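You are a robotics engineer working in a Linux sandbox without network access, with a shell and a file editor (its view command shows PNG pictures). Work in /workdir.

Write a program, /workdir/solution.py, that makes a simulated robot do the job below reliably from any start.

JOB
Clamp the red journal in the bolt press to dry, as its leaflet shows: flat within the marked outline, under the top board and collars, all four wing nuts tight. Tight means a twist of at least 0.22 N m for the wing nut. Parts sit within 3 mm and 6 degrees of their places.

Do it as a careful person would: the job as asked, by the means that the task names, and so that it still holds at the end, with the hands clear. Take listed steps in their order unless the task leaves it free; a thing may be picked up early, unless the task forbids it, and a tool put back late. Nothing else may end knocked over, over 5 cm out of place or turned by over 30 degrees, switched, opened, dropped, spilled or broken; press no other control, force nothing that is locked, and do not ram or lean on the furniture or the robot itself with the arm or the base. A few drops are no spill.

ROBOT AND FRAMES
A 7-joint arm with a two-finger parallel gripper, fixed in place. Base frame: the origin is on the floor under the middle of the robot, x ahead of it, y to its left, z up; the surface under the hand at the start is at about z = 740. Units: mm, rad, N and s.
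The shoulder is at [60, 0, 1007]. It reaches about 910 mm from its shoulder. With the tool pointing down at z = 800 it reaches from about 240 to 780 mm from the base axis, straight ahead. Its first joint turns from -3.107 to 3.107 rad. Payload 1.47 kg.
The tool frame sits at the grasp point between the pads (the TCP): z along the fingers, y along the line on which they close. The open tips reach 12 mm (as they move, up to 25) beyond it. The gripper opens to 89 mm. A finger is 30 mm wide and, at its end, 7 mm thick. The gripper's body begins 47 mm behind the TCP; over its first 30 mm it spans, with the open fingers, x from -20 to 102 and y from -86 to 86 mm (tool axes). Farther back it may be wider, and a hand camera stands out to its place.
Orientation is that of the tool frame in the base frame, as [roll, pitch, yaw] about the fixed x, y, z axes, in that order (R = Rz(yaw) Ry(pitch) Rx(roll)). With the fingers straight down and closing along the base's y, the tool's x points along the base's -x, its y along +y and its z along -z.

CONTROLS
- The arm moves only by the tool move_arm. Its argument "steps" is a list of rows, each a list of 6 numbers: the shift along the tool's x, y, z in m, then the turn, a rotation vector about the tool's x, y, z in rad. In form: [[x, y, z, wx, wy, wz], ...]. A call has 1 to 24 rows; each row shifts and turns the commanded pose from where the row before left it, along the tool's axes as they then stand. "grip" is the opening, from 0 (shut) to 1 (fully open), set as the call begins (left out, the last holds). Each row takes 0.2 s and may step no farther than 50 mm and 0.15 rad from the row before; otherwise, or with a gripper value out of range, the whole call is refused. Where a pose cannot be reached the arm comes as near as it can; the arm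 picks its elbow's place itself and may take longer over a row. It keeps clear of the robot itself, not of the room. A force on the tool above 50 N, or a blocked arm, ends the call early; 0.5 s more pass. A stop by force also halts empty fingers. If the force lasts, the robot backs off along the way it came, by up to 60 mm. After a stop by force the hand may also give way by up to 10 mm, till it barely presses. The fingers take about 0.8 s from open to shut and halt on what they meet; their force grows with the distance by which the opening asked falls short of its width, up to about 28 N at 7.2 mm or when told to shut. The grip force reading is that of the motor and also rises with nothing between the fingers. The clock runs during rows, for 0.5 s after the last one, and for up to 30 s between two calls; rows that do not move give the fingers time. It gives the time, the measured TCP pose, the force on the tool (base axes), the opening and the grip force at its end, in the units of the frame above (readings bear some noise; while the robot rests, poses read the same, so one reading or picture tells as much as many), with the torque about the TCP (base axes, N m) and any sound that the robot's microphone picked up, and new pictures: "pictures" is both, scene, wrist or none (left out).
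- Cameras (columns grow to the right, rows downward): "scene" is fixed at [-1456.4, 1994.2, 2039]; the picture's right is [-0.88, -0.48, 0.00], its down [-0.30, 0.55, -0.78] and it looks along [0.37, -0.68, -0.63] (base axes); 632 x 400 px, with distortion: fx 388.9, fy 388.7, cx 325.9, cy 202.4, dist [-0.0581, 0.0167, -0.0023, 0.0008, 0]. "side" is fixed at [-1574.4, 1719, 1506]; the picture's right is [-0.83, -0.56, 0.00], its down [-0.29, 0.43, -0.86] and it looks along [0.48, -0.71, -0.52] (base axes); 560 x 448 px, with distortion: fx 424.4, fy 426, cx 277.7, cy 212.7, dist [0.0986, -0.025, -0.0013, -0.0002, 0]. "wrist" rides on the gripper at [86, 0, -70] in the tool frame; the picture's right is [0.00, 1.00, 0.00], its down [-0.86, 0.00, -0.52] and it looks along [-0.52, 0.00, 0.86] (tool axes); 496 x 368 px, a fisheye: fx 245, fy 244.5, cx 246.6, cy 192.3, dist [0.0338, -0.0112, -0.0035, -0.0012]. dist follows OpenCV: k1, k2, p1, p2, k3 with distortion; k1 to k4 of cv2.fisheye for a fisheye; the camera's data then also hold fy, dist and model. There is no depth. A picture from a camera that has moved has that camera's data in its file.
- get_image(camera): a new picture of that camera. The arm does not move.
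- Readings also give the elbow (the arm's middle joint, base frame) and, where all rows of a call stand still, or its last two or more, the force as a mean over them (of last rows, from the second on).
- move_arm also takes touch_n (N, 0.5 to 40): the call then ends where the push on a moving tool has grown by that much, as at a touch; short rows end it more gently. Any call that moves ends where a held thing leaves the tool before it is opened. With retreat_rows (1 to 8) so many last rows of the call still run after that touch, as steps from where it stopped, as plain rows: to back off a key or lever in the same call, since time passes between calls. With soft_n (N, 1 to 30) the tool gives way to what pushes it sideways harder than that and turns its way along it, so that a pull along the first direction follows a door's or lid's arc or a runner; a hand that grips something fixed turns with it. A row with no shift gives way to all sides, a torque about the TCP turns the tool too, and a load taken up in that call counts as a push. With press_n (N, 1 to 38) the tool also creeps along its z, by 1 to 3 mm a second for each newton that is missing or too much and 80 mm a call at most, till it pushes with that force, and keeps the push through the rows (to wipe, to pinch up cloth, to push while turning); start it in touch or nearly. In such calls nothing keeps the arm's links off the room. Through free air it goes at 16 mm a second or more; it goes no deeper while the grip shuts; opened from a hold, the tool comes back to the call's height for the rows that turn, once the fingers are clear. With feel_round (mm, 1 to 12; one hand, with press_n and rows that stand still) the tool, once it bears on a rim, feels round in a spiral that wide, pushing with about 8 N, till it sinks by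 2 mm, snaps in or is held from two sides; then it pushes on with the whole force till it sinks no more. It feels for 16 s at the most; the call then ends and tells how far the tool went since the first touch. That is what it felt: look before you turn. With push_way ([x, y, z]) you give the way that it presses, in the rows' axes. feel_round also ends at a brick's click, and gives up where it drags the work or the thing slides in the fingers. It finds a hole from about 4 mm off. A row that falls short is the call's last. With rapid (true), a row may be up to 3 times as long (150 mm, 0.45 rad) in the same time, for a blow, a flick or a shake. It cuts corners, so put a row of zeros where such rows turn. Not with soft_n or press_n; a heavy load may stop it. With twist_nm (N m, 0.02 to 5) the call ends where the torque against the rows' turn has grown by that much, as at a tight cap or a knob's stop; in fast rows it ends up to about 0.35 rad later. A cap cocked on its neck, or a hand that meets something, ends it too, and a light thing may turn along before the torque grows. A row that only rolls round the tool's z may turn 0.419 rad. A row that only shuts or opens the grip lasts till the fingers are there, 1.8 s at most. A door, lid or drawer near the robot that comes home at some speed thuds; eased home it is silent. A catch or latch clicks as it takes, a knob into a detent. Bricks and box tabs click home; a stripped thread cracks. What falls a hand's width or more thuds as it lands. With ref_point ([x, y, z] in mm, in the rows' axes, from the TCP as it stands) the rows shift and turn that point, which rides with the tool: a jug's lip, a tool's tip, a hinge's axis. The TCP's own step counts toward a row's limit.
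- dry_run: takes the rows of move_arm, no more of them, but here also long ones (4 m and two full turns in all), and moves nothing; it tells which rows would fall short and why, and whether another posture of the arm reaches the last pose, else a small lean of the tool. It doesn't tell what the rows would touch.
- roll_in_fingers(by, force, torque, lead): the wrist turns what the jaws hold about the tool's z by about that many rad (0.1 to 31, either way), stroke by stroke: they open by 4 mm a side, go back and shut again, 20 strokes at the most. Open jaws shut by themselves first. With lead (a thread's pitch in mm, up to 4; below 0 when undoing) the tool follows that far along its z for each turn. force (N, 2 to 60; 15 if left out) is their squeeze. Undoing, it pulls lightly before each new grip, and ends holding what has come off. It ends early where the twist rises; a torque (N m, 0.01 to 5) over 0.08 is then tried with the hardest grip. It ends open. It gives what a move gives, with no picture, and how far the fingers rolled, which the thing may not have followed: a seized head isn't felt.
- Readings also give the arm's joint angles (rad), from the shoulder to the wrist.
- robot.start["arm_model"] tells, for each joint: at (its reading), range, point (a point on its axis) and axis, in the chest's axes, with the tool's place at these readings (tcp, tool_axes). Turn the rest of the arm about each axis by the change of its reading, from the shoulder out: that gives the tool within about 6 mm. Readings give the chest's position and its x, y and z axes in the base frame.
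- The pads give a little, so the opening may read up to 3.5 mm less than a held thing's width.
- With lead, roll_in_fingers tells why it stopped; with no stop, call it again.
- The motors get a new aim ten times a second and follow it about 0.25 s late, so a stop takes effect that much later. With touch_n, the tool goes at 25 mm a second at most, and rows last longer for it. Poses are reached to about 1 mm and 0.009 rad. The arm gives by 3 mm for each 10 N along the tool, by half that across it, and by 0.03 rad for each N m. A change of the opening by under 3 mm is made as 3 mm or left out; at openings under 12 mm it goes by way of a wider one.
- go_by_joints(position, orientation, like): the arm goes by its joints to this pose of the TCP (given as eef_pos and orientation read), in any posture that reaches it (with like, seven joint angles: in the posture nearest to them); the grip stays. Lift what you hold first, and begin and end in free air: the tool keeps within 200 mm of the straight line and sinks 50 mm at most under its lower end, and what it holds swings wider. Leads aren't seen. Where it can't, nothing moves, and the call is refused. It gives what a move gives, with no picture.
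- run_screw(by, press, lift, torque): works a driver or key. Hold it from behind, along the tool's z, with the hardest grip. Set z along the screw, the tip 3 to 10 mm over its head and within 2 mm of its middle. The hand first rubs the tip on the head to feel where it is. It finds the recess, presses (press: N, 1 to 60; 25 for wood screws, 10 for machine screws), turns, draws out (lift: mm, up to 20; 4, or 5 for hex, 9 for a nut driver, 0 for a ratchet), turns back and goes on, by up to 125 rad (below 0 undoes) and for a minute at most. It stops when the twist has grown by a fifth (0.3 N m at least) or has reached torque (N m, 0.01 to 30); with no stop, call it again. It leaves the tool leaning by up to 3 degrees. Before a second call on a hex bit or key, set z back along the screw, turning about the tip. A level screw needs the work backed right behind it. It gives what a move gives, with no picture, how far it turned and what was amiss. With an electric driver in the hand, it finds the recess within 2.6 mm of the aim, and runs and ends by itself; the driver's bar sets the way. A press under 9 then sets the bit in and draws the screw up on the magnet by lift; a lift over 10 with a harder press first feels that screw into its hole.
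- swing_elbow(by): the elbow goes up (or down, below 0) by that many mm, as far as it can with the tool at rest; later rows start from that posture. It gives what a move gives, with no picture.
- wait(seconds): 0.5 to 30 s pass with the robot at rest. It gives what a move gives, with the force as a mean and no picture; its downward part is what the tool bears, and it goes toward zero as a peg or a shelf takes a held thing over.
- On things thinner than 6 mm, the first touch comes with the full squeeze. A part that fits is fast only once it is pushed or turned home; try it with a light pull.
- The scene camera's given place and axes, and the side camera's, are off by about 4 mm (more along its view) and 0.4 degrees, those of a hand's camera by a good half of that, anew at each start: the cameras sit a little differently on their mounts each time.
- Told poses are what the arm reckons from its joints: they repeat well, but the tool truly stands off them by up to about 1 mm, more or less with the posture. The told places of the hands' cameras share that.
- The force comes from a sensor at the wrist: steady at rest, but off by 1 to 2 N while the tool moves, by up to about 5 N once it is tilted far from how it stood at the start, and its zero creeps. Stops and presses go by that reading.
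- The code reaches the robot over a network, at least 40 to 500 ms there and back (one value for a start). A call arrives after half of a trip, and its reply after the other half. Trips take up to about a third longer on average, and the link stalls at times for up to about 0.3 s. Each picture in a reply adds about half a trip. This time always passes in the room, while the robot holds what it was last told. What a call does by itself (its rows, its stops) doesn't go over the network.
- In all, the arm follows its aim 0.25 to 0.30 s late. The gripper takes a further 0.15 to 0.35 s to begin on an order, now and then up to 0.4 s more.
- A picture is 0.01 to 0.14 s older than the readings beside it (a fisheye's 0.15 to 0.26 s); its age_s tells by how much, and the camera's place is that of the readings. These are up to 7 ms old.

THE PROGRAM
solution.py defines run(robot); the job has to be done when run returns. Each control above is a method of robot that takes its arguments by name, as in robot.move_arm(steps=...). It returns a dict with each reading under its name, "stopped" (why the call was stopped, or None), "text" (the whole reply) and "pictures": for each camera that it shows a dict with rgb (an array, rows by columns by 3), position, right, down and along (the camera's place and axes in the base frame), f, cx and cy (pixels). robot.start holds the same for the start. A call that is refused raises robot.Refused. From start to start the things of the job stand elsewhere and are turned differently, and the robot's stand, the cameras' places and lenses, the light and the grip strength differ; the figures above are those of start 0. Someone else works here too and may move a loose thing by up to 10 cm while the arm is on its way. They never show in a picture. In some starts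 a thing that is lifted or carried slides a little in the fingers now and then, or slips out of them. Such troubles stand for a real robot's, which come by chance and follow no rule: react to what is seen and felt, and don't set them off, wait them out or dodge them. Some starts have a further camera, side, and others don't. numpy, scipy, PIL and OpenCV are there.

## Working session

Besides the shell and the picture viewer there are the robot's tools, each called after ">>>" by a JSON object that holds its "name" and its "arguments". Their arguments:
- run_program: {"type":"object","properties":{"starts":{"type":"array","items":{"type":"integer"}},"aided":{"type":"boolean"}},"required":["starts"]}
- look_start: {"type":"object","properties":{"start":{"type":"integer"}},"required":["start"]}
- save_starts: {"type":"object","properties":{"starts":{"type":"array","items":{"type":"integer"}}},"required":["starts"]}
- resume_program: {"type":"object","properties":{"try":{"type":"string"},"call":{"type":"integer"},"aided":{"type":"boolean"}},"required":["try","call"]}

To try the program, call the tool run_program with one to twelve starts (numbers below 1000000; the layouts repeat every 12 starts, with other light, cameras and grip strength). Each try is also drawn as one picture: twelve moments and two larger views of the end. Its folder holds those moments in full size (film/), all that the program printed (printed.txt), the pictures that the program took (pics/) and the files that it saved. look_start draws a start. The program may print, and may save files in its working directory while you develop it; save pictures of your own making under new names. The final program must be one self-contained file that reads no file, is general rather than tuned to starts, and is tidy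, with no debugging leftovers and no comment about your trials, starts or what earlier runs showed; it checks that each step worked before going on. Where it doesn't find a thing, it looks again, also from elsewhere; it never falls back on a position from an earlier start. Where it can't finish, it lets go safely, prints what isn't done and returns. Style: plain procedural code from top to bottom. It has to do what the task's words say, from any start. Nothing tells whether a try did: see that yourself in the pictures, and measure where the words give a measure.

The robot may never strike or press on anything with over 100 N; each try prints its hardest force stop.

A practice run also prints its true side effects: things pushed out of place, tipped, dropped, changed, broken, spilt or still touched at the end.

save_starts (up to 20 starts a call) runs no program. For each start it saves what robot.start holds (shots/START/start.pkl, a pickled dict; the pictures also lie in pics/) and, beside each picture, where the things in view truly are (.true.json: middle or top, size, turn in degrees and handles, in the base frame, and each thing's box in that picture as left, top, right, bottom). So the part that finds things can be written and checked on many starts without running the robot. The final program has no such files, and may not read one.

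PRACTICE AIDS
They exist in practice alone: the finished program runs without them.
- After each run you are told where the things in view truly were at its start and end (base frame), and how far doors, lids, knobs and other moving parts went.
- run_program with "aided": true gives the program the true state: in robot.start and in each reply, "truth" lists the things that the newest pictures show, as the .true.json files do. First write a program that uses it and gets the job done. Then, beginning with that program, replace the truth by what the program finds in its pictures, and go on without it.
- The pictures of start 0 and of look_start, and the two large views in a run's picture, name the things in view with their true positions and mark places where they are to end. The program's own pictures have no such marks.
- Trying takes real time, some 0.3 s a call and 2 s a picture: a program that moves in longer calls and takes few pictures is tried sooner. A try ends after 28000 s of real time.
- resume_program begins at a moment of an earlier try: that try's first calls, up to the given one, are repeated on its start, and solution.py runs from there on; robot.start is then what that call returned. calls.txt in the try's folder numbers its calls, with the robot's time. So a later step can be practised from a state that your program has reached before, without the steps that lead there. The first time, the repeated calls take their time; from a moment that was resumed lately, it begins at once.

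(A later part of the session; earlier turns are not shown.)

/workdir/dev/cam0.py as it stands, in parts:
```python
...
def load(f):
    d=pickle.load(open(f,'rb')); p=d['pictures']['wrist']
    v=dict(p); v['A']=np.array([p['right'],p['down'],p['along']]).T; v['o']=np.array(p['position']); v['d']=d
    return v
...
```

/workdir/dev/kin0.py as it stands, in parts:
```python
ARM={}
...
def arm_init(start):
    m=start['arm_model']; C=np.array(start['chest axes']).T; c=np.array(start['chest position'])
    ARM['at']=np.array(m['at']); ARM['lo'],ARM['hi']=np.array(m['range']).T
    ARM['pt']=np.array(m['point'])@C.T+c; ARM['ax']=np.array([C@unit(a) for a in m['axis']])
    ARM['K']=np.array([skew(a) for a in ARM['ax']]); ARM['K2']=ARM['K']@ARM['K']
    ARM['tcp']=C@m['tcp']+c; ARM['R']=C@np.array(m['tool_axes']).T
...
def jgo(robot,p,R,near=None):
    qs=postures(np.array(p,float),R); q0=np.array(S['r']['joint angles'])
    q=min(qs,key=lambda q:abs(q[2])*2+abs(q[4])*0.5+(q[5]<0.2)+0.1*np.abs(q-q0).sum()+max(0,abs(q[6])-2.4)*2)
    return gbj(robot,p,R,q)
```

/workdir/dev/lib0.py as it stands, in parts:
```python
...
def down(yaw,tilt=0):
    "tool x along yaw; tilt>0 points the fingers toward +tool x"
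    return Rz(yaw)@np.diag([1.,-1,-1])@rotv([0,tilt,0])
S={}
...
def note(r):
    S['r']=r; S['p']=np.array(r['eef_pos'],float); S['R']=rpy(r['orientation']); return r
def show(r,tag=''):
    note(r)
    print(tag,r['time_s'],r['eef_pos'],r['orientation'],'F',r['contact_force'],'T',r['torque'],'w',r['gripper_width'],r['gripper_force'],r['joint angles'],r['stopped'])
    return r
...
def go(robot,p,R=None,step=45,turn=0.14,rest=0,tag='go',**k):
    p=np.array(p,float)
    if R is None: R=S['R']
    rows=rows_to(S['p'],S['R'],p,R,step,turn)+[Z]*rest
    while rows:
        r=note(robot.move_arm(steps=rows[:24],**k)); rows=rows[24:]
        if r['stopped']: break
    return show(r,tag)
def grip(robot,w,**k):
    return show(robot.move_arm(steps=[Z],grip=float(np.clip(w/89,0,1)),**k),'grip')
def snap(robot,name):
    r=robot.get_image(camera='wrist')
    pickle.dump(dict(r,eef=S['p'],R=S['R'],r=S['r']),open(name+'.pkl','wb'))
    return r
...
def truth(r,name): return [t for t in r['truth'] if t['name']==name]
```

```bash
cd /workdir; ls; ls dev runs; cat dev/lib0.py dev/kin0.py; cat dev/cam0.py
```

```text
dev
pics
runs
shots
solution.py
start0
dev:
cam0.py
kin0.py
lay.py
lib0.py
m0.png
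m1.png
mont.py
pk.py
t1.py
t2.py
t3.py
t4.py
t5.py
v.png
v2.png
vw.py
x0.npy

runs:
002_start0
003_start0
004_start5
005_start0
006_start0
007_start0
007_start1
007_start10
007_start11
007_start2
007_start3
007_start4
007_start5
007_start6
007_start7
007_start8
007_start9
import numpy as np, cv2, pickle, time
from scipy.spatial.transform import Rotation as Rot

def rpy(o): return Rot.from_euler('xyz',o).as_matrix()
def unit(v):
    v=np.asarray(v,float); return v/np.linalg.norm(v)
def rotv(v): return Rot.from_rotvec(v).as_matrix()
def Rz(a): return rotv([0,0,a])
def down(yaw,tilt=0):
    "tool x along yaw; tilt>0 points the fingers toward +tool x"
    return Rz(yaw)@np.diag([1.,-1,-1])@rotv([0,tilt,0])
S={}
Z=[0]*6
def note(r):
    S['r']=r; S['p']=np.array(r['eef_pos'],float); S['R']=rpy(r['orientation']); return r
def show(r,tag=''):
    note(r)
    print(tag,r['time_s'],r['eef_pos'],r['orientation'],'F',r['contact_force'],'T',r['torque'],'w',r['gripper_width'],r['gripper_force'],r['joint angles'],r['stopped'])
    return r
def rows_to(p0,R0,p1,R1,step=45,turn=0.14):
    w=Rot.from_matrix(R0.T@R1).as_rotvec()
    n=int(max(1,np.ceil(np.linalg.norm(p1-p0)/step),np.ceil(np.linalg.norm(w)/turn)))
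    rows=[];R=R0
    for i in range(n):
        rows.append(list(R.T@(p1-p0)/n/1000)+list(w/n)); R=R@rotv(w/n)
    return rows
def go(robot,p,R=None,step=45,turn=0.14,rest=0,tag='go',**k):
    p=np.array(p,float)
    if R is None: R=S['R']
    rows=rows_to(S['p'],S['R'],p,R,step,turn)+[Z]*rest
    while rows:
        r=note(robot.move_arm(steps=rows[:24],**k)); rows=rows[24:]
        if r['stopped']: break
    return show(r,tag)
def grip(robot,w,**k):
    return show(robot.move_arm(steps=[Z],grip=float(np.clip(w/89,0,1)),**k),'grip')
def snap(robot,name):
    r=robot.get_image(camera='wrist')
    pickle.dump(dict(r,eef=S['p'],R=S['R'],r=S['r']),open(name+'.pkl','wb'))
    return r
def gbj(robot,p,R,like):
    return show(robot.go_by_joints(position=list(map(float,p)),orientation=list(Rot.from_matrix(R).as_euler('xyz')),like=list(map(float,like))),'gbj')
def truth(r,name): return [t for t in r['truth'] if t['name']==name]

ARM={}
def skew(a): return np.array([[0,-a[2],a[1]],[a[2],0,-a[0]],[-a[1],a[0],0]])
def arm_init(start):
    m=start['arm_model']; C=np.array(start['chest axes']).T; c=np.array(start['chest position'])
    ARM['at']=np.array(m['at']); ARM['lo'],ARM['hi']=np.array(m['range']).T
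    ARM['pt']=np.array(m['point'])@C.T+c; ARM['ax']=np.array([C@unit(a) for a in m['axis']])
    ARM['K']=np.array([skew(a) for a in ARM['ax']]); ARM['K2']=ARM['K']@ARM['K']
    ARM['tcp']=C@m['tcp']+c; ARM['R']=C@np.array(m['tool_axes']).T
def fk(q):
    d=(q-ARM['at'])[:,None,None]; T=np.eye(3)+np.sin(d)*ARM['K']+(1-np.cos(d))*ARM['K2']
    R=np.eye(3); t=np.zeros(3); pts=np.empty((7,3)); axs=np.empty((7,3))
    for i in range(7):
        pts[i]=R@ARM['pt'][i]+t; axs[i]=R@ARM['ax'][i]
        R=R@T[i]; t=pts[i]-R@ARM['pt'][i]
    return R@ARM['tcp']+t,R@ARM['R'],pts,axs
def ik(p,R,q,pull=0.3,n=60):
    q=np.array(q,float)
    for i in range(n):
        t,M,pts,axs=fk(q)
        e=np.r_[(p-t)/300,cv2.Rodrigues(R@M.T)[0].ravel()]
        J=np.vstack([np.cross(axs,t-pts).T/300,axs.T])
        Ji=J.T@np.linalg.inv(J@J.T+1e-3*np.eye(6))
        g=np.zeros(7); g[2]=-q[2]
        dq=Ji@e+(pull if i<n-15 else 0)*(g-Ji@(J@g))
        q=np.clip(q+dq/max(1,np.abs(dq).max()/0.4),ARM['lo']+0.1,ARM['hi']-0.1)
        if np.abs(dq).max()<1e-3: break
    t,M,pts,axs=fk(q)
    ok=np.linalg.norm(t-p)<1 and np.abs(M-R).max()<0.01
    return q if ok else None
def postures(p,R):
    out=[]
    a=np.arctan2(p[1],p[0]-60)
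    for j5,j6 in ((0,1.1),(1.5,1.1),(-1.5,1.1),(0,-0.6),(2.8,1),(-2.8,1)):
        for j7 in (-2,0,2):
            q=ik(p,R,[a,0.2,0,1.9,j5,j6,j7])
            if q is not None and all(np.abs(q-o).max()>0.3 for o in out): out.append(q)
    return out
def jgo(robot,p,R,near=None):
    qs=postures(np.array(p,float),R); q0=np.array(S['r']['joint angles'])
    q=min(qs,key=lambda q:abs(q[2])*2+abs(q[4])*0.5+(q[5]<0.2)+0.1*np.abs(q-q0).sum()+max(0,abs(q[6])-2.4)*2)
    return gbj(robot,p,R,q)
import numpy as np, cv2, pickle
from scipy.spatial.transform import Rotation as Rot
def rotv(v): return Rot.from_rotvec(v).as_matrix()
def Rz(a): return rotv([0,0,a])
def load(f):
    d=pickle.load(open(f,'rb')); p=d['pictures']['wrist']
    v=dict(p); v['A']=np.array([p['right'],p['down'],p['along']]).T; v['o']=np.array(p['position']); v['d']=d
    return v
def project(v,P,fix=np.zeros(6)):
    A=v['A']@rotv(fix[3:]); o=v['o']+v['A']@fix[:3]
    c=(np.asarray(P,float)-o)@A
    r=np.hypot(c[...,0],c[...,1])+1e-9; th=np.arctan2(r,c[...,2]); k=v['dist']; t2=th*th
    s=th*(1+t2*(k[0]+t2*(k[1]+t2*(k[2]+t2*k[3]))))/r
    s=np.where(th<1.25,s,1e3)
    return np.stack([v['f']*s*c[...,0]+v['cx'],v['fy']*s*c[...,1]+v['cy']],-1)
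def plane(v,o,ex,ey,nx,ny,res,fix=np.zeros(6),img=None):
    a=(np.arange(nx)-(nx-1)/2)*res; b=(np.arange(ny)-(ny-1)/2)*res
    P=np.asarray(o,float)+a[None,:,None]*np.asarray(ex)+b[:,None,None]*np.asarray(ey)
    uv=project(v,P,fix).astype(np.float32)
    return cv2.remap(v['rgb'] if img is None else img,uv[...,0],uv[...,1],cv2.INTER_CUBIC)
def grid(im,res,step=10):
    im=im.copy(); ny,nx=im.shape[:2]
    for k in range(-40,41):
        x=int(round((nx-1)/2+k*step/res)); y=int(round((ny-1)/2+k*step/res))
        for m in range(-40,41):
            yy=int(round((ny-1)/2+m*step/res))
            if 0<=x<nx and 0<=yy<ny: cv2.circle(im,(x,yy),1,(0,0,255) if k and m else (255,0,0),-1)
    return im
```

```bash
cd /workdir; cat dev/vw.py dev/pk.py; ls runs/007_start0; sed -n '/^def run/,$p' solution.py; cat dev/t3.py
```

```text
import sys,cv2,numpy as np
# vw.py out scale cols files...
out,sc,cols=sys.argv[1],float(sys.argv[2]),int(sys.argv[3])
ims=[]
for f in sys.argv[4:]:
    im=cv2.imread(f); im=cv2.resize(im,None,fx=sc,fy=sc,interpolation=cv2.INTER_CUBIC if sc>1 else cv2.INTER_AREA)
    cv2.putText(im,f.split('/')[-1][:-4],(5,15),0,0.5,(0,255,0),1); ims.append(im)
H=max(i.shape[0] for i in ims);W=max(i.shape[1] for i in ims)
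ims=[cv2.copyMakeBorder(i,0,H-i.shape[0],0,W-i.shape[1],0) for i in ims]
while len(ims)%cols: ims.append(np.zeros_like(ims[0]))
cv2.imwrite(out,np.vstack([np.hstack(ims[i:i+cols]) for i in range(0,len(ims),cols)]))
import pickle,glob,cv2,sys,os
R=sys.argv[1]
for f in sorted(glob.glob(R+'/*.pkl')):
    d=pickle.load(open(f,'rb'))
    if 'pictures' in d: cv2.imwrite(f[:-4]+'.png',d['pictures']['wrist']['rgb'][:,:,::-1])
board.pkl
book.pkl
calls.txt
film
film.png
part0.pkl
part1.pkl
part2.pkl
part3.pkl
part4.pkl
part5.pkl
pics
press0.pkl
press1.pkl
press2.pkl
press3.pkl
printed.txt
solution.py
sur0.pkl
sur1.pkl
sur2.pkl
sur3.pkl
truth.pk
def run(robot):
    r=note(robot.start); arm_init(r)
    T={}
    def add(r):
        for t in r['truth']:
            if 'centre' in t: T[(t['name'],tuple(t['centre']))]=t
    add(r)
    grip(robot,0)
    for i,y in enumerate((-300,-30,240)): add(camat(robot,f'sur{i}',[560,y,1130],0,0.5))
    add(camat(robot,f'sur3',[720,100,1080],0,0.6))
    get=lambda n:[t for t in T.values() if t['name']==n]
    P=get('bolt press')[0]['centre']
    for i,y in enumerate((-2.3,-0.8,0.8,2.3)):
        add(camat(robot,f'press{i}',[P[0]+100*np.cos(y),P[1]+100*np.sin(y),1000],y,0))
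    grip(robot,50)
    J=get('red journal')[0]; y=np.radians(J['yaw'])+np.pi; c=J['centre']
    add(camat(robot,'book',[c[0]+86*np.cos(y),c[1]+86*np.sin(y),1000],y,0))
    B=get('top board')[0]; y=(np.radians(B['yaw'])+np.pi/2)%np.pi-np.pi/2; c=B['centre']
    add(camat(robot,'board',[c[0]+86*np.cos(y),c[1]+86*np.sin(y),970],y,0))
    for i,t in enumerate(get('wing nut')+get('black collar')[:2]):
        c=np.array(t['centre'][:2]); a=np.arctan2(c[1],c[0]); r=np.hypot(*c)
        if r<650: camat(robot,f'part{i}',[c[0]+86*np.cos(a),c[1]+86*np.sin(a),960],a,0)
        else: camat(robot,f'part{i}',[c[0]-80*np.cos(a),c[1]-80*np.sin(a),1010],a,0.7)
    pickle.dump(list(T.values()),open('truth.pk','wb'))
import sys; sys.path.insert(0,'dev')
from cam0 import *
from scipy.optimize import least_squares
from scipy import ndimage as ni
np.set_printoptions(precision=3,suppress=True,linewidth=150)
R='runs/005_start0/'
def back(v,uv,z,fix):
    A=v['A']@rotv(fix[3:]); o=v['o']+v['A']@fix[:3]
    m=np.stack([(uv[...,0]-v['cx'])/v['f'],(uv[...,1]-v['cy'])/v['fy']],-1); d=np.linalg.norm(m,axis=-1); th=d.copy(); k=v['dist']
    for _ in range(8):
        t2=th*th; th=d/(1+t2*(k[0]+t2*(k[1]+t2*(k[2]+t2*k[3]))))
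    r=np.concatenate([m/d[...,None]*np.sin(th)[...,None],np.cos(th)[...,None]],-1)@A.T
    return o+r*((z-o[2])/r[...,2])[...,None]
def samp(v,P,fix):
    uv=project(v,P,fix); g=np.log(v['rgb'].astype(float).mean(2)+5)
    return ni.map_coordinates(g,[uv[...,1],uv[...,0]],order=3,cval=np.nan)
pv=[load(R+f'press{i}.pkl') for i in range(10)]; bv=[load(R+f'board{i}.pkl') for i in range(5)]
# fix6, press x y z yaw, a b, board x y z yaw, hx hy
x=np.array([0,0,0,0,0,0,549,-85,774,np.radians(12),76,55,549,-314,756,np.radians(28),94,48])
for it,span in enumerate([6,2.5,2,2]):
    obs=[];hob=[]
    fix=x[:6]; M=Rz(x[9])
    for v in pv:
        UV=[];K=[]
        for ax,sg in [(0,1),(0,-1),(1,1),(1,-1)]:
            L=x[11-ax]; 
            for t in np.arange(-L+8,L-7,8):
                s=np.arange(-span-2,span+2.01,0.2); tt=t+np.arange(-4,4,0.5)
                loc=np.zeros((len(s),len(tt),3)); loc[...,ax]=sg*x[10+ax]+s[:,None]; loc[...,1-ax]=tt
                pr=samp(v,x[6:9]+loc@M.T,fix).mean(1)
                if np.isnan(pr).any(): continue
                rd=np.minimum(pr[:-20],pr[20:])-pr[10:-10]; rd2=ni.gaussian_filter1d((pr[:-20]+pr[20:])/2-pr[10:-10],2); i=rd2.argmax()
                if rd[i]<0.12 or i in(0,len(rd)-1): continue
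                d=0.5*(rd2[i-1]-rd2[i+1])/(rd2[i-1]-2*rd2[i]+rd2[i+1])
                l=np.zeros(3); l[ax]=sg*x[10+ax]+s[i+10]+0.2*d; l[1-ax]=t
                UV.append(project(v,x[6:9]+M@l,fix)); K.append((ax,sg))
        obs.append((np.array(UV),np.array(K)))
    M=Rz(x[15]); areas=[]
    for v in bv:
        UV=[];K=[]
        for sx in(1,-1):
            for sy in(1,-1):
                s=np.arange(-9-span/2,9+span/2,0.2); loc=np.zeros((len(s),len(s),3)); loc[...,0]=sx*x[16]+s[:,None]; loc[...,1]=sy*x[17]+s[None]
                g=np.exp(samp(v,x[12:15]+loc@M.T,fix))
                if np.isnan(g).any(): continue
                m=g<(np.median(g)+np.percentile(g,3))/2
                areas.append(2*np.sqrt(m.sum()*0.04/np.pi))
                UV.append(project(v,x[12:15]+M@loc[m].mean(0),fix)); K.append((sx,sy))
        hob.append((np.array(UV),np.array(K)))
    def res(x,split=False):
        out=[]
        for v,(UV,K) in zip(pv,obs):
            l=(back(v,UV,x[8],x[:6])-x[6:9])@Rz(x[9])
            out.append(l[np.arange(len(K)),K[:,0]]-K[:,1]*x[10+K[:,0]])
        for v,(UV,K) in zip(bv,hob):
            l=(back(v,UV,x[14],x[:6])-x[12:15])@Rz(x[15])
            out.append(2*(l[:,:2]-K*x[16:18]).ravel())
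        return out if split else np.concatenate(out)
    x=least_squares(lambda x:np.r_[res(x),100*(x[[10,11,16,17]]-[76,55,94,48])],x,loss='soft_l1',f_scale=0.3,x_scale='jac').x
    print(x, np.degrees(x[[3,4,5,9,15]]), np.median(areas))
for o,(UV,K) in zip(res(x,True),obs): print(len(o),np.std(o).round(2),np.array([np.median(o[(K[:,0]==a)&(K[:,1]==s)]) for a in (0,1) for s in (1,-1)]))
for o in res(x,True)[10:]: print(o/2)
np.save('dev/x0.npy',x)
```

```bash
cd /workdir; for i in 0 1 2 3 4 5 6 7 8 9 10 11; do python3 dev/pk.py runs/007_start$i; done; python3 dev/vw.py dev/v.png 1 4 runs/007_start{0,1,2}/sur{0,1,2,3}.png
```

```text
(no output)
```

View /workdir/dev/v.png

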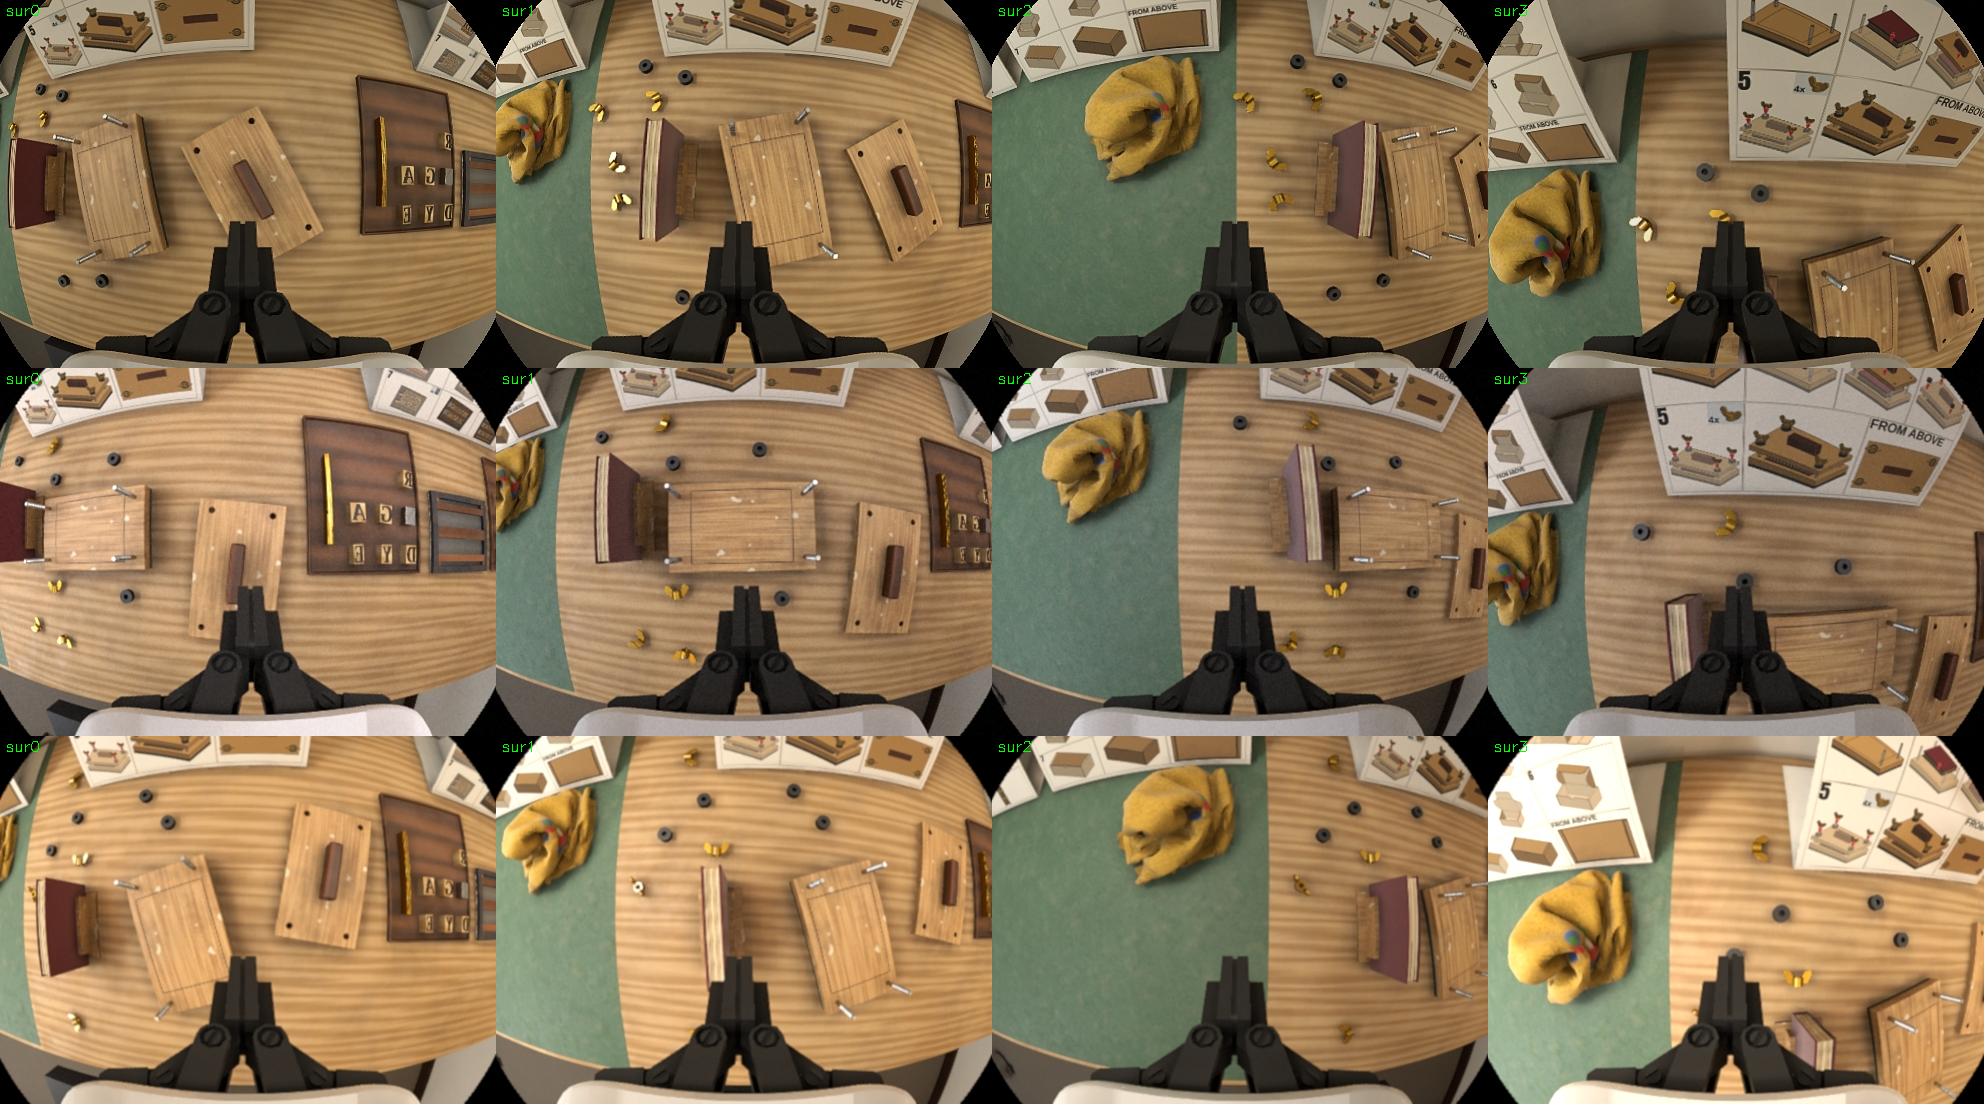

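```bash
cd /workdir; python3 dev/vw.py dev/v.png 1 4 runs/007_start{3,4,5}/{press0,press2,part0,part3}.png; python3 - <<'E'
import pickle
for s in range(12):
    T=pickle.load(open(f'/workdir/runs/007_start{s}/truth.pk','rb'))
    print(s,' | '.join(f"{t['name'].split()[-1]} {t['centre'][0]:.0f},{t['centre'][1]:.0f},{t['yaw']:.0f}"+(f",t{t.get('tilt')}" if t['name']=='wing nut' else '') for t in sorted(T,key=lambda t:t['name']) if t['name'] in('bolt press','top board','red journal','wing nut','black collar')))
print(T[0]); print([t for t in T if t['name']=='wing nut'][0])
E
```

```text
0 collar 380,-33,-26 | collar 738,62,89 | collar 365,69,100 | collar 767,137,74 | press 549,-85,12 | journal 565,76,176 | board 549,-314,-152 | nut 531,172,-68,t90 | nut 594,180,38,t90 | nut 691,226,-135,t90 | nut 700,114,-154,t90
1 collar 781,238,-29 | collar 710,88,89 | collar 483,-92,126 | collar 730,-58,78 | press 597,-28,-89 | journal 620,154,-177 | board 526,-283,174 | nut 405,156,140,t90 | nut 382,71,-99,t90 | nut 790,111,156,t90 | nut 495,79,95,t90
2 collar 700,98,106 | collar 780,-119,-74 | collar 760,34,161 | collar 723,-166,90 | press 531,-202,16 | journal 547,2,-177 | board 633,-430,170 | nut 354,43,-156,t90 | nut 612,141,38,t0 | nut 855,63,-2,t90 | nut 671,11,90,t90
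3 collar 363,-99,-9 | collar 377,17,144 | collar 706,-52,-149 | collar 704,-109,-123 | press 539,-161,-173 | journal 528,35,157 | board 530,-391,-146 | nut 693,8,-21,t90 | nut 635,-50,-176,t90 | nut 575,168,-113,t90 | nut 731,123,144,t90
4 collar 370,31,20 | collar 655,-76,101 | collar 313,6,-34 | collar 424,12,19 | press 455,-123,-177 | journal 575,20,179 | board 546,-391,-14 | nut 628,-133,116,t90 | nut 744,148,-100,t90 | nut 476,140,147,t90 | nut 653,-208,-98,t90
5 collar 723,-146,-101 | collar 408,-29,166 | collar 650,146,-58 | collar 724,0,-49 | press 554,-126,100 | journal 615,55,-180 | board 591,-388,13 | nut 875,129,-2,t90 | nut 603,129,-78,t90 | nut 515,153,-52,t90 | nut 714,202,25,t90
6 collar 362,27,135 | collar 841,348,-126 | collar 688,-7,44 | collar 683,243,37 | press 571,29,-92 | journal 574,226,144 | board 498,-222,-21 | nut 569,344,28,t90 | nut 729,94,-148,t90 | nut 399,231,75,t90 | nut 736,-105,-22,t90
7 collar 731,-5,-73 | collar 480,164,-60 | collar 764,164,-104 | collar 363,-103,27 | press 623,-171,-161 | journal 566,2,-175 | board 500,-410,36 | nut 549,94,35,t90 | nut 831,91,-12,t90 | nut 306,71,-12,t90 | nut 651,129,171,t90
8 collar 581,322,46 | collar 715,321,37 | collar 666,327,-82 | collar 675,16,26 | press 464,5,56 | journal 602,208,155 | board 459,-228,-170 | nut 335,282,-55,t90 | nut 710,65,-164,t90 | nut 410,270,40,t90 | nut 423,200,68,t90
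9 collar 664,179,18 | collar 749,76,164 | collar 720,25,79 | collar 668,116,-5 | press 545,-87,11 | journal 568,66,-177 | board 508,-309,-155 | nut 495,156,-114,t90 | nut 431,79,-138,t90 | nut 516,233,-32,t90 | nut 806,131,88,t90
10 collar 407,-49,125 | collar 600,119,25 | collar 773,-79,167 | collar 536,95,-129 | press 609,-184,-126 | journal 590,15,-176 | board 676,-425,-166 | nut 461,177,-62,t90 | nut 667,115,-69,t90 | nut 706,-7,169,t90 | nut 757,70,85,t90
11 collar 399,-163,-82 | collar 442,33,-44 | collar 375,5,67 | collar 657,-79,42 | press 540,-170,-90 | journal 550,7,-179 | board 616,-395,-163 | nut 728,166,-44,t90 | nut 636,87,73,t90 | nut 699,89,-158,t90 | nut 721,-16,-119,t90
{'name': 'bolt press', 'centre': [540.0, -170.0, 790.0], 'size': [224.0, 136.0, 99.0], 'yaw': -90.0, 'tilt': 0, 'foot_top_z': [740.0, 839.0]}
{'name': 'wing nut', 'centre': [728.0, 166.0, 748.0], 'size': [41.0, 17.0, 22.0], 'yaw': -44.0, 'tilt': 90, 'foot_top_z': [740.0, 757.0]}
```

View /workdir/dev/v.png

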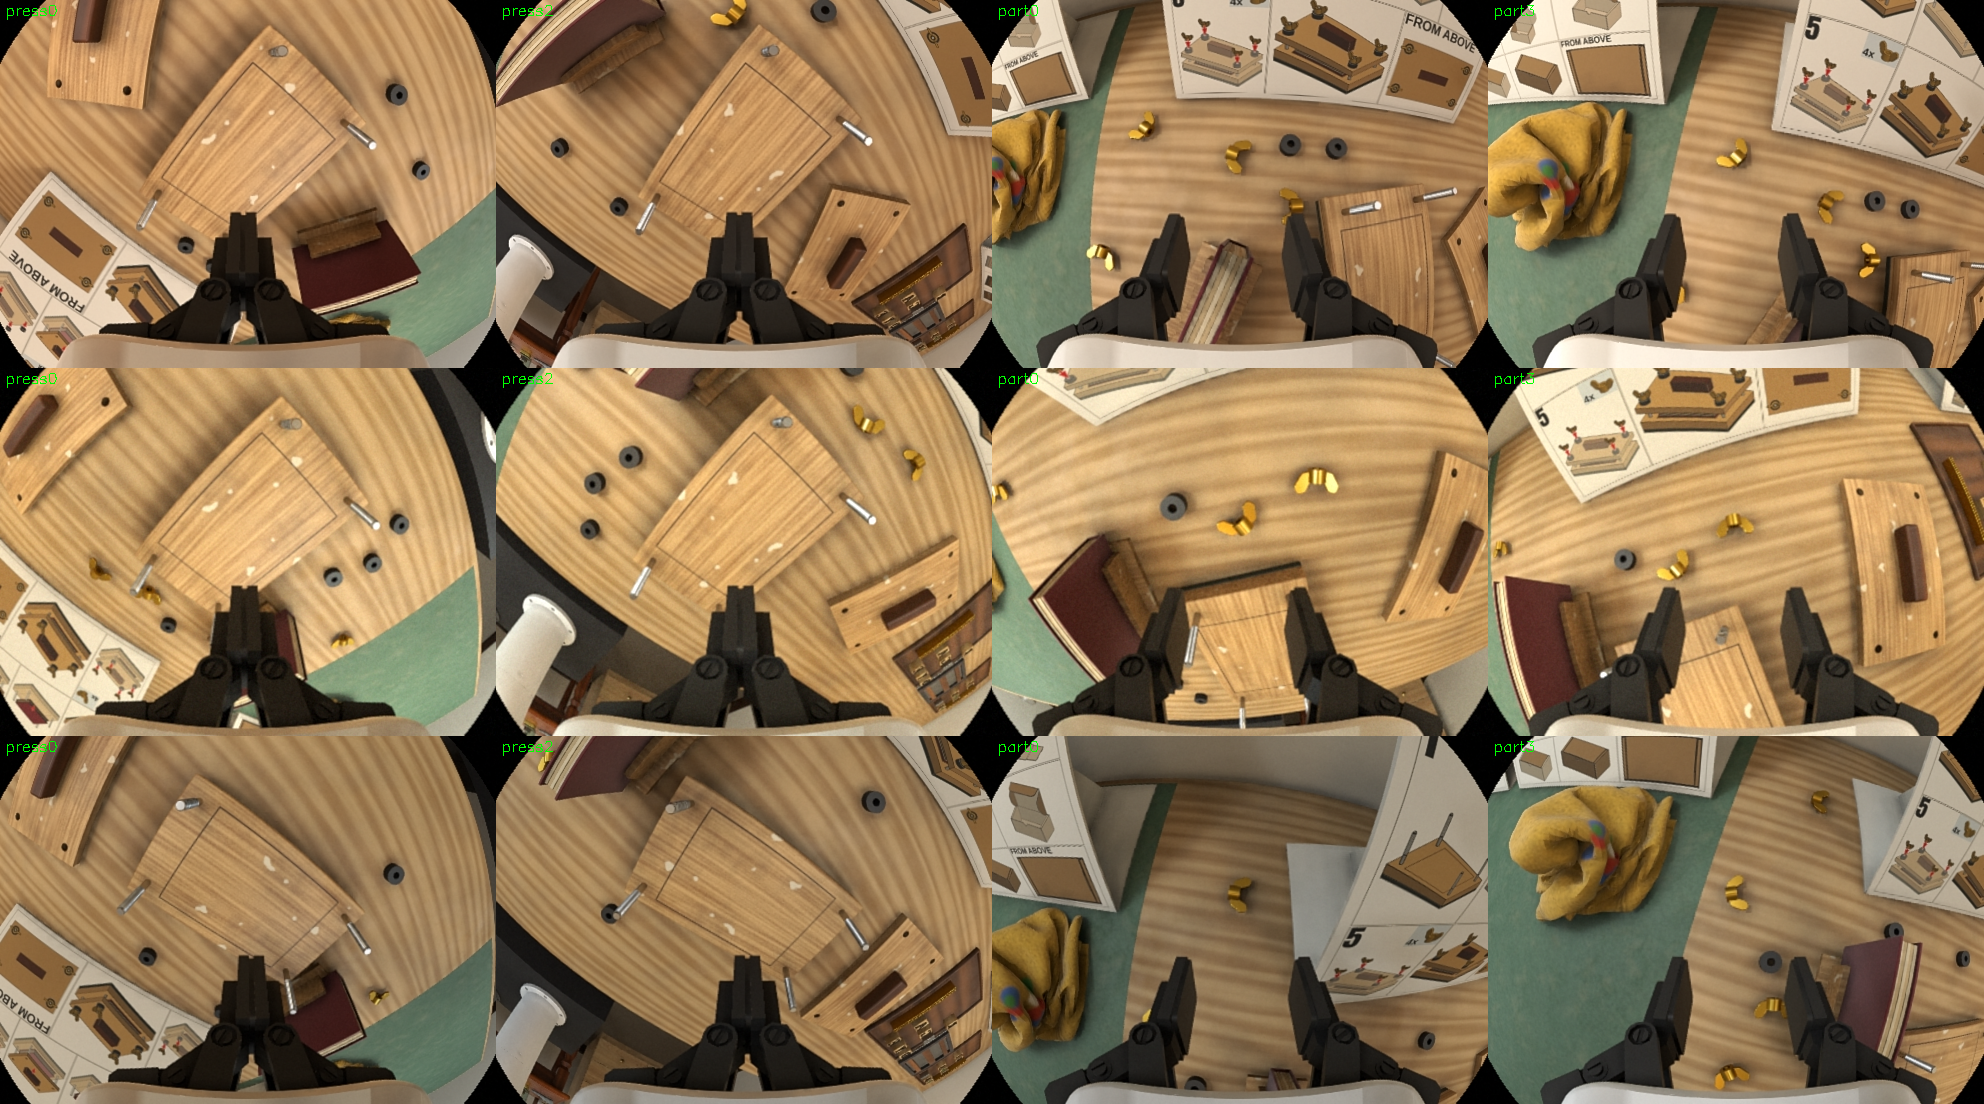

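```bash
cd /workdir; cat dev/lib0.py dev/kin0.py > solution.py; cat >> solution.py <<'E'
def tx(r,tag):
    show(r,tag); print('    ',[l for l in r['text'].split('\n') if not any(l.startswith(k) for k in('time_s','eef_pos','orientation','contact_force','torque','gripper_','joint angles','elbow','chest','stopped'))], [ (t['centre'],t['yaw'],t['tilt']) for t in r.get('truth',[]) if t['name']=='wing nut' and t['centre'][2]>770]); return r
def run(robot):
    r=note(robot.start); arm_init(r); print(ARM['lo'],ARM['hi'])
    grip(robot,24)
    R=down(np.radians(38)); jgo(robot,[612,141,860],R); go(robot,[612,141,830],R,rest=2); snap(robot,'a0')
    go(robot,[612,141,778.5],R,rest=2,touch_n=5); snap(robot,'a1')
    grip(robot,0); snap(robot,'a2')
    go(robot,[612,141,900],R)
    B=np.array([608.1,-130.0])
    R=down(-0.2+2.0); jgo(robot,[*B,900],R); go(robot,[*B,890],R,rest=2); snap(robot,'a3')
    tx(go(robot,[*B,865],R,step=2,touch_n=3,pictures='wrist'),'touch'); snap(robot,'a4')
    tx(robot.move_arm(steps=[Z]*3,press_n=8,feel_round=4,pictures='wrist'),'feel'); snap(robot,'a5')
    for k in range(4):
        tx(robot.move_arm(steps=[[0,0,0,0,0,np.pi/16]]*4,press_n=6,pictures='wrist'),'turn')
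    snap(robot,'a6')
    p=S['p']
    tx(go(robot,p+[0,0,6],step=1,touch_n=5,pictures='wrist'),'pull'); snap(robot,'a7')
    print('.'*2100)
E
```

```text
(no output)
```

>>> {"name": "run_program", "arguments": {"starts": [2], "aided": true}}

```text
start 2: the program ran to its end; ended at 40 s after 23 calls; force stops 0; side effects: wing nut is still touched; picture: runs/008_start2/film.png
truly, at the start (base frame, mm): bolt press middle [531.0, -202.0, 790.0], turned 16.0 degrees; red journal middle [547.0, 2.0, 801.0], turned -177.0 degrees; top board middle [633.0, -430.0, 762.0], turned 170.0 degrees; black collar middle [700.0, 98.0, 746.0], turned 106.0 degrees; black collar middle [780.0, -119.0, 746.0], turned -74.0 degrees; black collar middle [760.0, 34.0, 746.0], turned 161.0 degrees; wing nut middle [354.0, 43.0, 748.0], turned -156.0 degrees; wing nut middle [612.0, 141.0, 751.0], turned 38.0 degrees; wing nut middle [855.0, 63.0, 748.0], turned -2.0 degrees; wing nut middle [671.0, 11.0, 748.0], turned 90.0 degrees; book rest middle [547.0, 2.0, 760.0], turned -87.0 degrees
truly, at the end (base frame, mm): bolt press middle [531.0, -202.0, 790.0], turned 16.0 degrees; red journal middle [547.0, 2.0, 801.0], turned -177.0 degrees; top board middle [633.0, -430.0, 762.0], turned 170.0 degrees; black collar middle [700.0, 98.0, 746.0], turned 106.0 degrees; black collar middle [780.0, -119.0, 746.0], turned -74.0 degrees; black collar middle [723.0, -166.0, 746.0], turned 90.0 degrees; black collar middle [760.0, 34.0, 746.0], turned 161.0 degrees; wing nut middle [354.0, 43.0, 748.0], turned -156.0 degrees; wing nut middle [607.0, -129.0, 844.0], turned -77.0 degrees; wing nut middle [855.0, 63.0, 748.0], turned -2.0 degrees; wing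 nut middle [671.0, 11.0, 748.0], turned 90.0 degrees; book rest middle [547.0, 2.0, 760.0], turned -87.0 degrees; press leaflet middle [927.0, -194.0, 873.0], turned -88.0 degrees
7, -130.5, 870.4] [3.136, -0.011, -1.347] F [0.1, -2.0, 0.0] T [-0.04, -0.03, 0.0] w 4.2 25.7 [0.176, 0.449, -0.466, 1.785, 0.225, 0.963, 0.965] stopped in row 6: the force on the tool changed by as much as was asked; the commanded pose now lies on the row's line, as far along as the tool got
     ["joints allow a turn about the tool's z of: [2.443, -4.363]"] [([607.0, -129.0, 844.0], -77.0, 0)]
............................................................................................................................................................................................................................................................................................................................................................................................................................................................................................................................................................................................................................................................................................................................................................................................................................................................................................................................................................................................................................................................................................................................................................................................................................................................................................................................................................................................................................................................................................................................................................................................................................................................................................................................................................................................................................................................................................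........................................................................................................................................................................................................................................................................................
```

```bash
cd /workdir; grep -v '^\.\.\.' runs/008_start2/printed.txt | cut -c1-420; python3 dev/pk.py runs/008_start2; python3 dev/vw.py dev/v.png 1 4 runs/008_start2/a?.png
```

```text
[-3.05433 -2.02458 -3.05433 -0.05236 -3.05433 -1.65806 -3.05433] [3.05433 2.05949 3.05433 3.15905 3.05433 3.10669 3.05433]
grip 1.7 [428.0, 81.0, 1011.0] [-3.142, 0.0, 3.142] F [0.0, 0.1, 0.0] T [-0.01, 0.0, 0.0] w 23.9 0.1 [1.513, -0.759, -0.986, 2.211, -0.616, 1.44, -2.37] None
gbj 5.2 [611.9, 140.9, 860.1] [-3.142, 0.002, 0.661] F [-0.1, -0.2, 0.1] T [0.03, 0.0, 0.0] w 23.9 0.0 [0.244, 0.443, 0.007, 1.768, -0.003, 0.932, -0.41] None
go 6.6 [612.3, 141.1, 830.0] [-3.142, 0.002, 0.663] F [0.1, -0.2, -0.1] T [0.03, 0.02, -0.01] w 23.9 0.1 [0.244, 0.489, 0.007, 1.792, -0.005, 0.864, -0.41] None
go 10.4 [612.1, 140.9, 778.3] [-3.142, 0.002, 0.663] F [0.0, 0.0, 0.0] T [0.0, 0.02, 0.0] w 23.9 0.1 [0.243, 0.579, 0.009, 1.815, -0.009, 0.749, -0.408] None
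grip 12.6 [612.2, 141.2, 778.4] [-3.138, -0.002, 0.665] F [0.1, -0.3, 0.1] T [0.03, 0.02, 0.0] w 4.2 25.6 [0.239, 0.578, 0.012, 1.817, -0.005, 0.747, -0.412] None
go 14.5 [610.8, 140.7, 899.6] [3.138, 0.0, 0.665] F [-0.1, -0.1, -0.8] T [0.02, 0.0, 0.0] w 4.2 25.5 [0.236, 0.387, 0.017, 1.731, -0.012, 1.023, -0.405] None
gbj 17.4 [608.2, -129.9, 899.8] [3.14, -0.002, 1.798] F [-0.1, -0.1, -0.1] T [0.01, -0.01, 0.0] w 4.2 25.8 [-0.237, 0.372, 0.005, 1.752, 0.0, 1.016, -2.032] None
go 18.9 [607.9, -129.7, 890.4] [3.14, -0.002, 1.798] F [-0.1, -0.4, -0.1] T [0.06, 0.0, 0.01] w 4.2 26.1 [-0.239, 0.382, 0.005, 1.768, 0.0, 0.991, -2.03] None
go 22.0 [608.0, -130.4, 877.5] [3.142, 0.002, 1.801] F [0.2, -0.1, 0.4] T [0.02, -0.01, 0.01] w 4.2 25.7 [-0.239, 0.398, 0.007, 1.782, -0.005, 0.962, -2.032] stopped in row 9: the force on the tool changed by as much as was asked; the commanded pose now lies on the row's line, as far along as the tool got
touch 22.0 [608.0, -130.4, 877.5] [3.142, 0.002, 1.801] F [0.2, -0.1, 0.4] T [0.02, -0.01, 0.01] w 4.2 25.7 [-0.239, 0.398, 0.007, 1.782, -0.005, 0.962, -2.032] stopped in row 9: the force on the tool changed by as much as was asked; the commanded pose now lies on the row's line, as far along as the tool got
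     ["joints allow a turn about the tool's z of: [5.585, -1.047]"] [([608.0, -131.0, 851.0], 103.0, 0)]
feel 28.4 [606.9, -127.9, 871.2] [-3.135, 0.005, 1.799] F [0.1, -0.6, 1.0] T [0.03, 0.0, 0.0] w 4.2 26.0 [-0.234, 0.403, 0.009, 1.792, -0.014, 0.949, -2.018] stopped in row 3: it sank and bears again, or is held from two sides; the commanded pose is now the measured one
     ['mean force: [-1.19, -0.51, 6.77]', "joints allow a turn about the tool's z of: [5.585, -1.222]", 'the tool went since the first touch: [-1.5, 2.6, -6.3]'] [([607.0, -129.0, 845.0], 103.0, 0)]
turn 30.7 [607.8, -128.2, 871.1] [3.141, 0.005, 1.014] F [0.2, -0.8, 4.1] T [0.04, 0.04, 0.04] w 4.2 25.7 [-0.136, 0.408, -0.105, 1.789, 0.044, 0.949, -1.272] None
     ["joints allow a turn about the tool's z of: [4.887, -1.92]"] [([607.0, -129.0, 844.0], 58.0, 0)]
turn 32.5 [608.4, -128.9, 871.0] [3.133, 0.004, 0.228] F [-0.8, -0.6, 6.1] T [0.03, 0.17, 0.03] w 4.2 25.6 [-0.031, 0.417, -0.223, 1.789, 0.098, 0.948, -0.522] None
     ["joints allow a turn about the tool's z of: [4.014, -2.793]"] [([607.0, -129.0, 844.0], 13.0, 0)]
turn 34.3 [608.3, -129.9, 870.7] [3.134, -0.002, -0.56] F [1.5, -2.2, 6.3] T [0.11, 0.21, 0.04] w 4.2 25.9 [0.068, 0.429, -0.342, 1.785, 0.164, 0.955, 0.22] None
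     ["joints allow a turn about the tool's z of: [3.316, -3.491]"] [([607.0, -129.0, 844.0], -32.0, 0)]
turn 36.3 [607.7, -130.5, 870.4] [3.136, -0.007, -1.346] F [-0.8, -2.2, 5.1] T [-0.01, -0.01, 0.04] w 4.2 25.5 [0.175, 0.45, -0.466, 1.784, 0.229, 0.965, 0.962] None
     ["joints allow a turn about the tool's z of: [2.443, -4.363]"] [([607.0, -129.0, 844.0], -77.0, 0)]
go 39.1 [607.7, -130.5, 870.4] [3.136, -0.011, -1.347] F [0.1, -2.0, 0.0] T [-0.04, -0.03, 0.0] w 4.2 25.7 [0.176, 0.449, -0.466, 1.785, 0.225, 0.963, 0.965] stopped in row 6: the force on the tool changed by as much as was asked; the commanded pose now lies on the row's line, as far along as the tool got
pull 39.1 [607.7, -130.5, 870.4] [3.136, -0.011, -1.347] F [0.1, -2.0, 0.0] T [-0.04, -0.03, 0.0] w 4.2 25.7 [0.176, 0.449, -0.466, 1.785, 0.225, 0.963, 0.965] stopped in row 6: the force on the tool changed by as much as was asked; the commanded pose now lies on the row's line, as far along as the tool got
     ["joints allow a turn about the tool's z of: [2.443, -4.363]"] [([607.0, -129.0, 844.0], -77.0, 0)]
```

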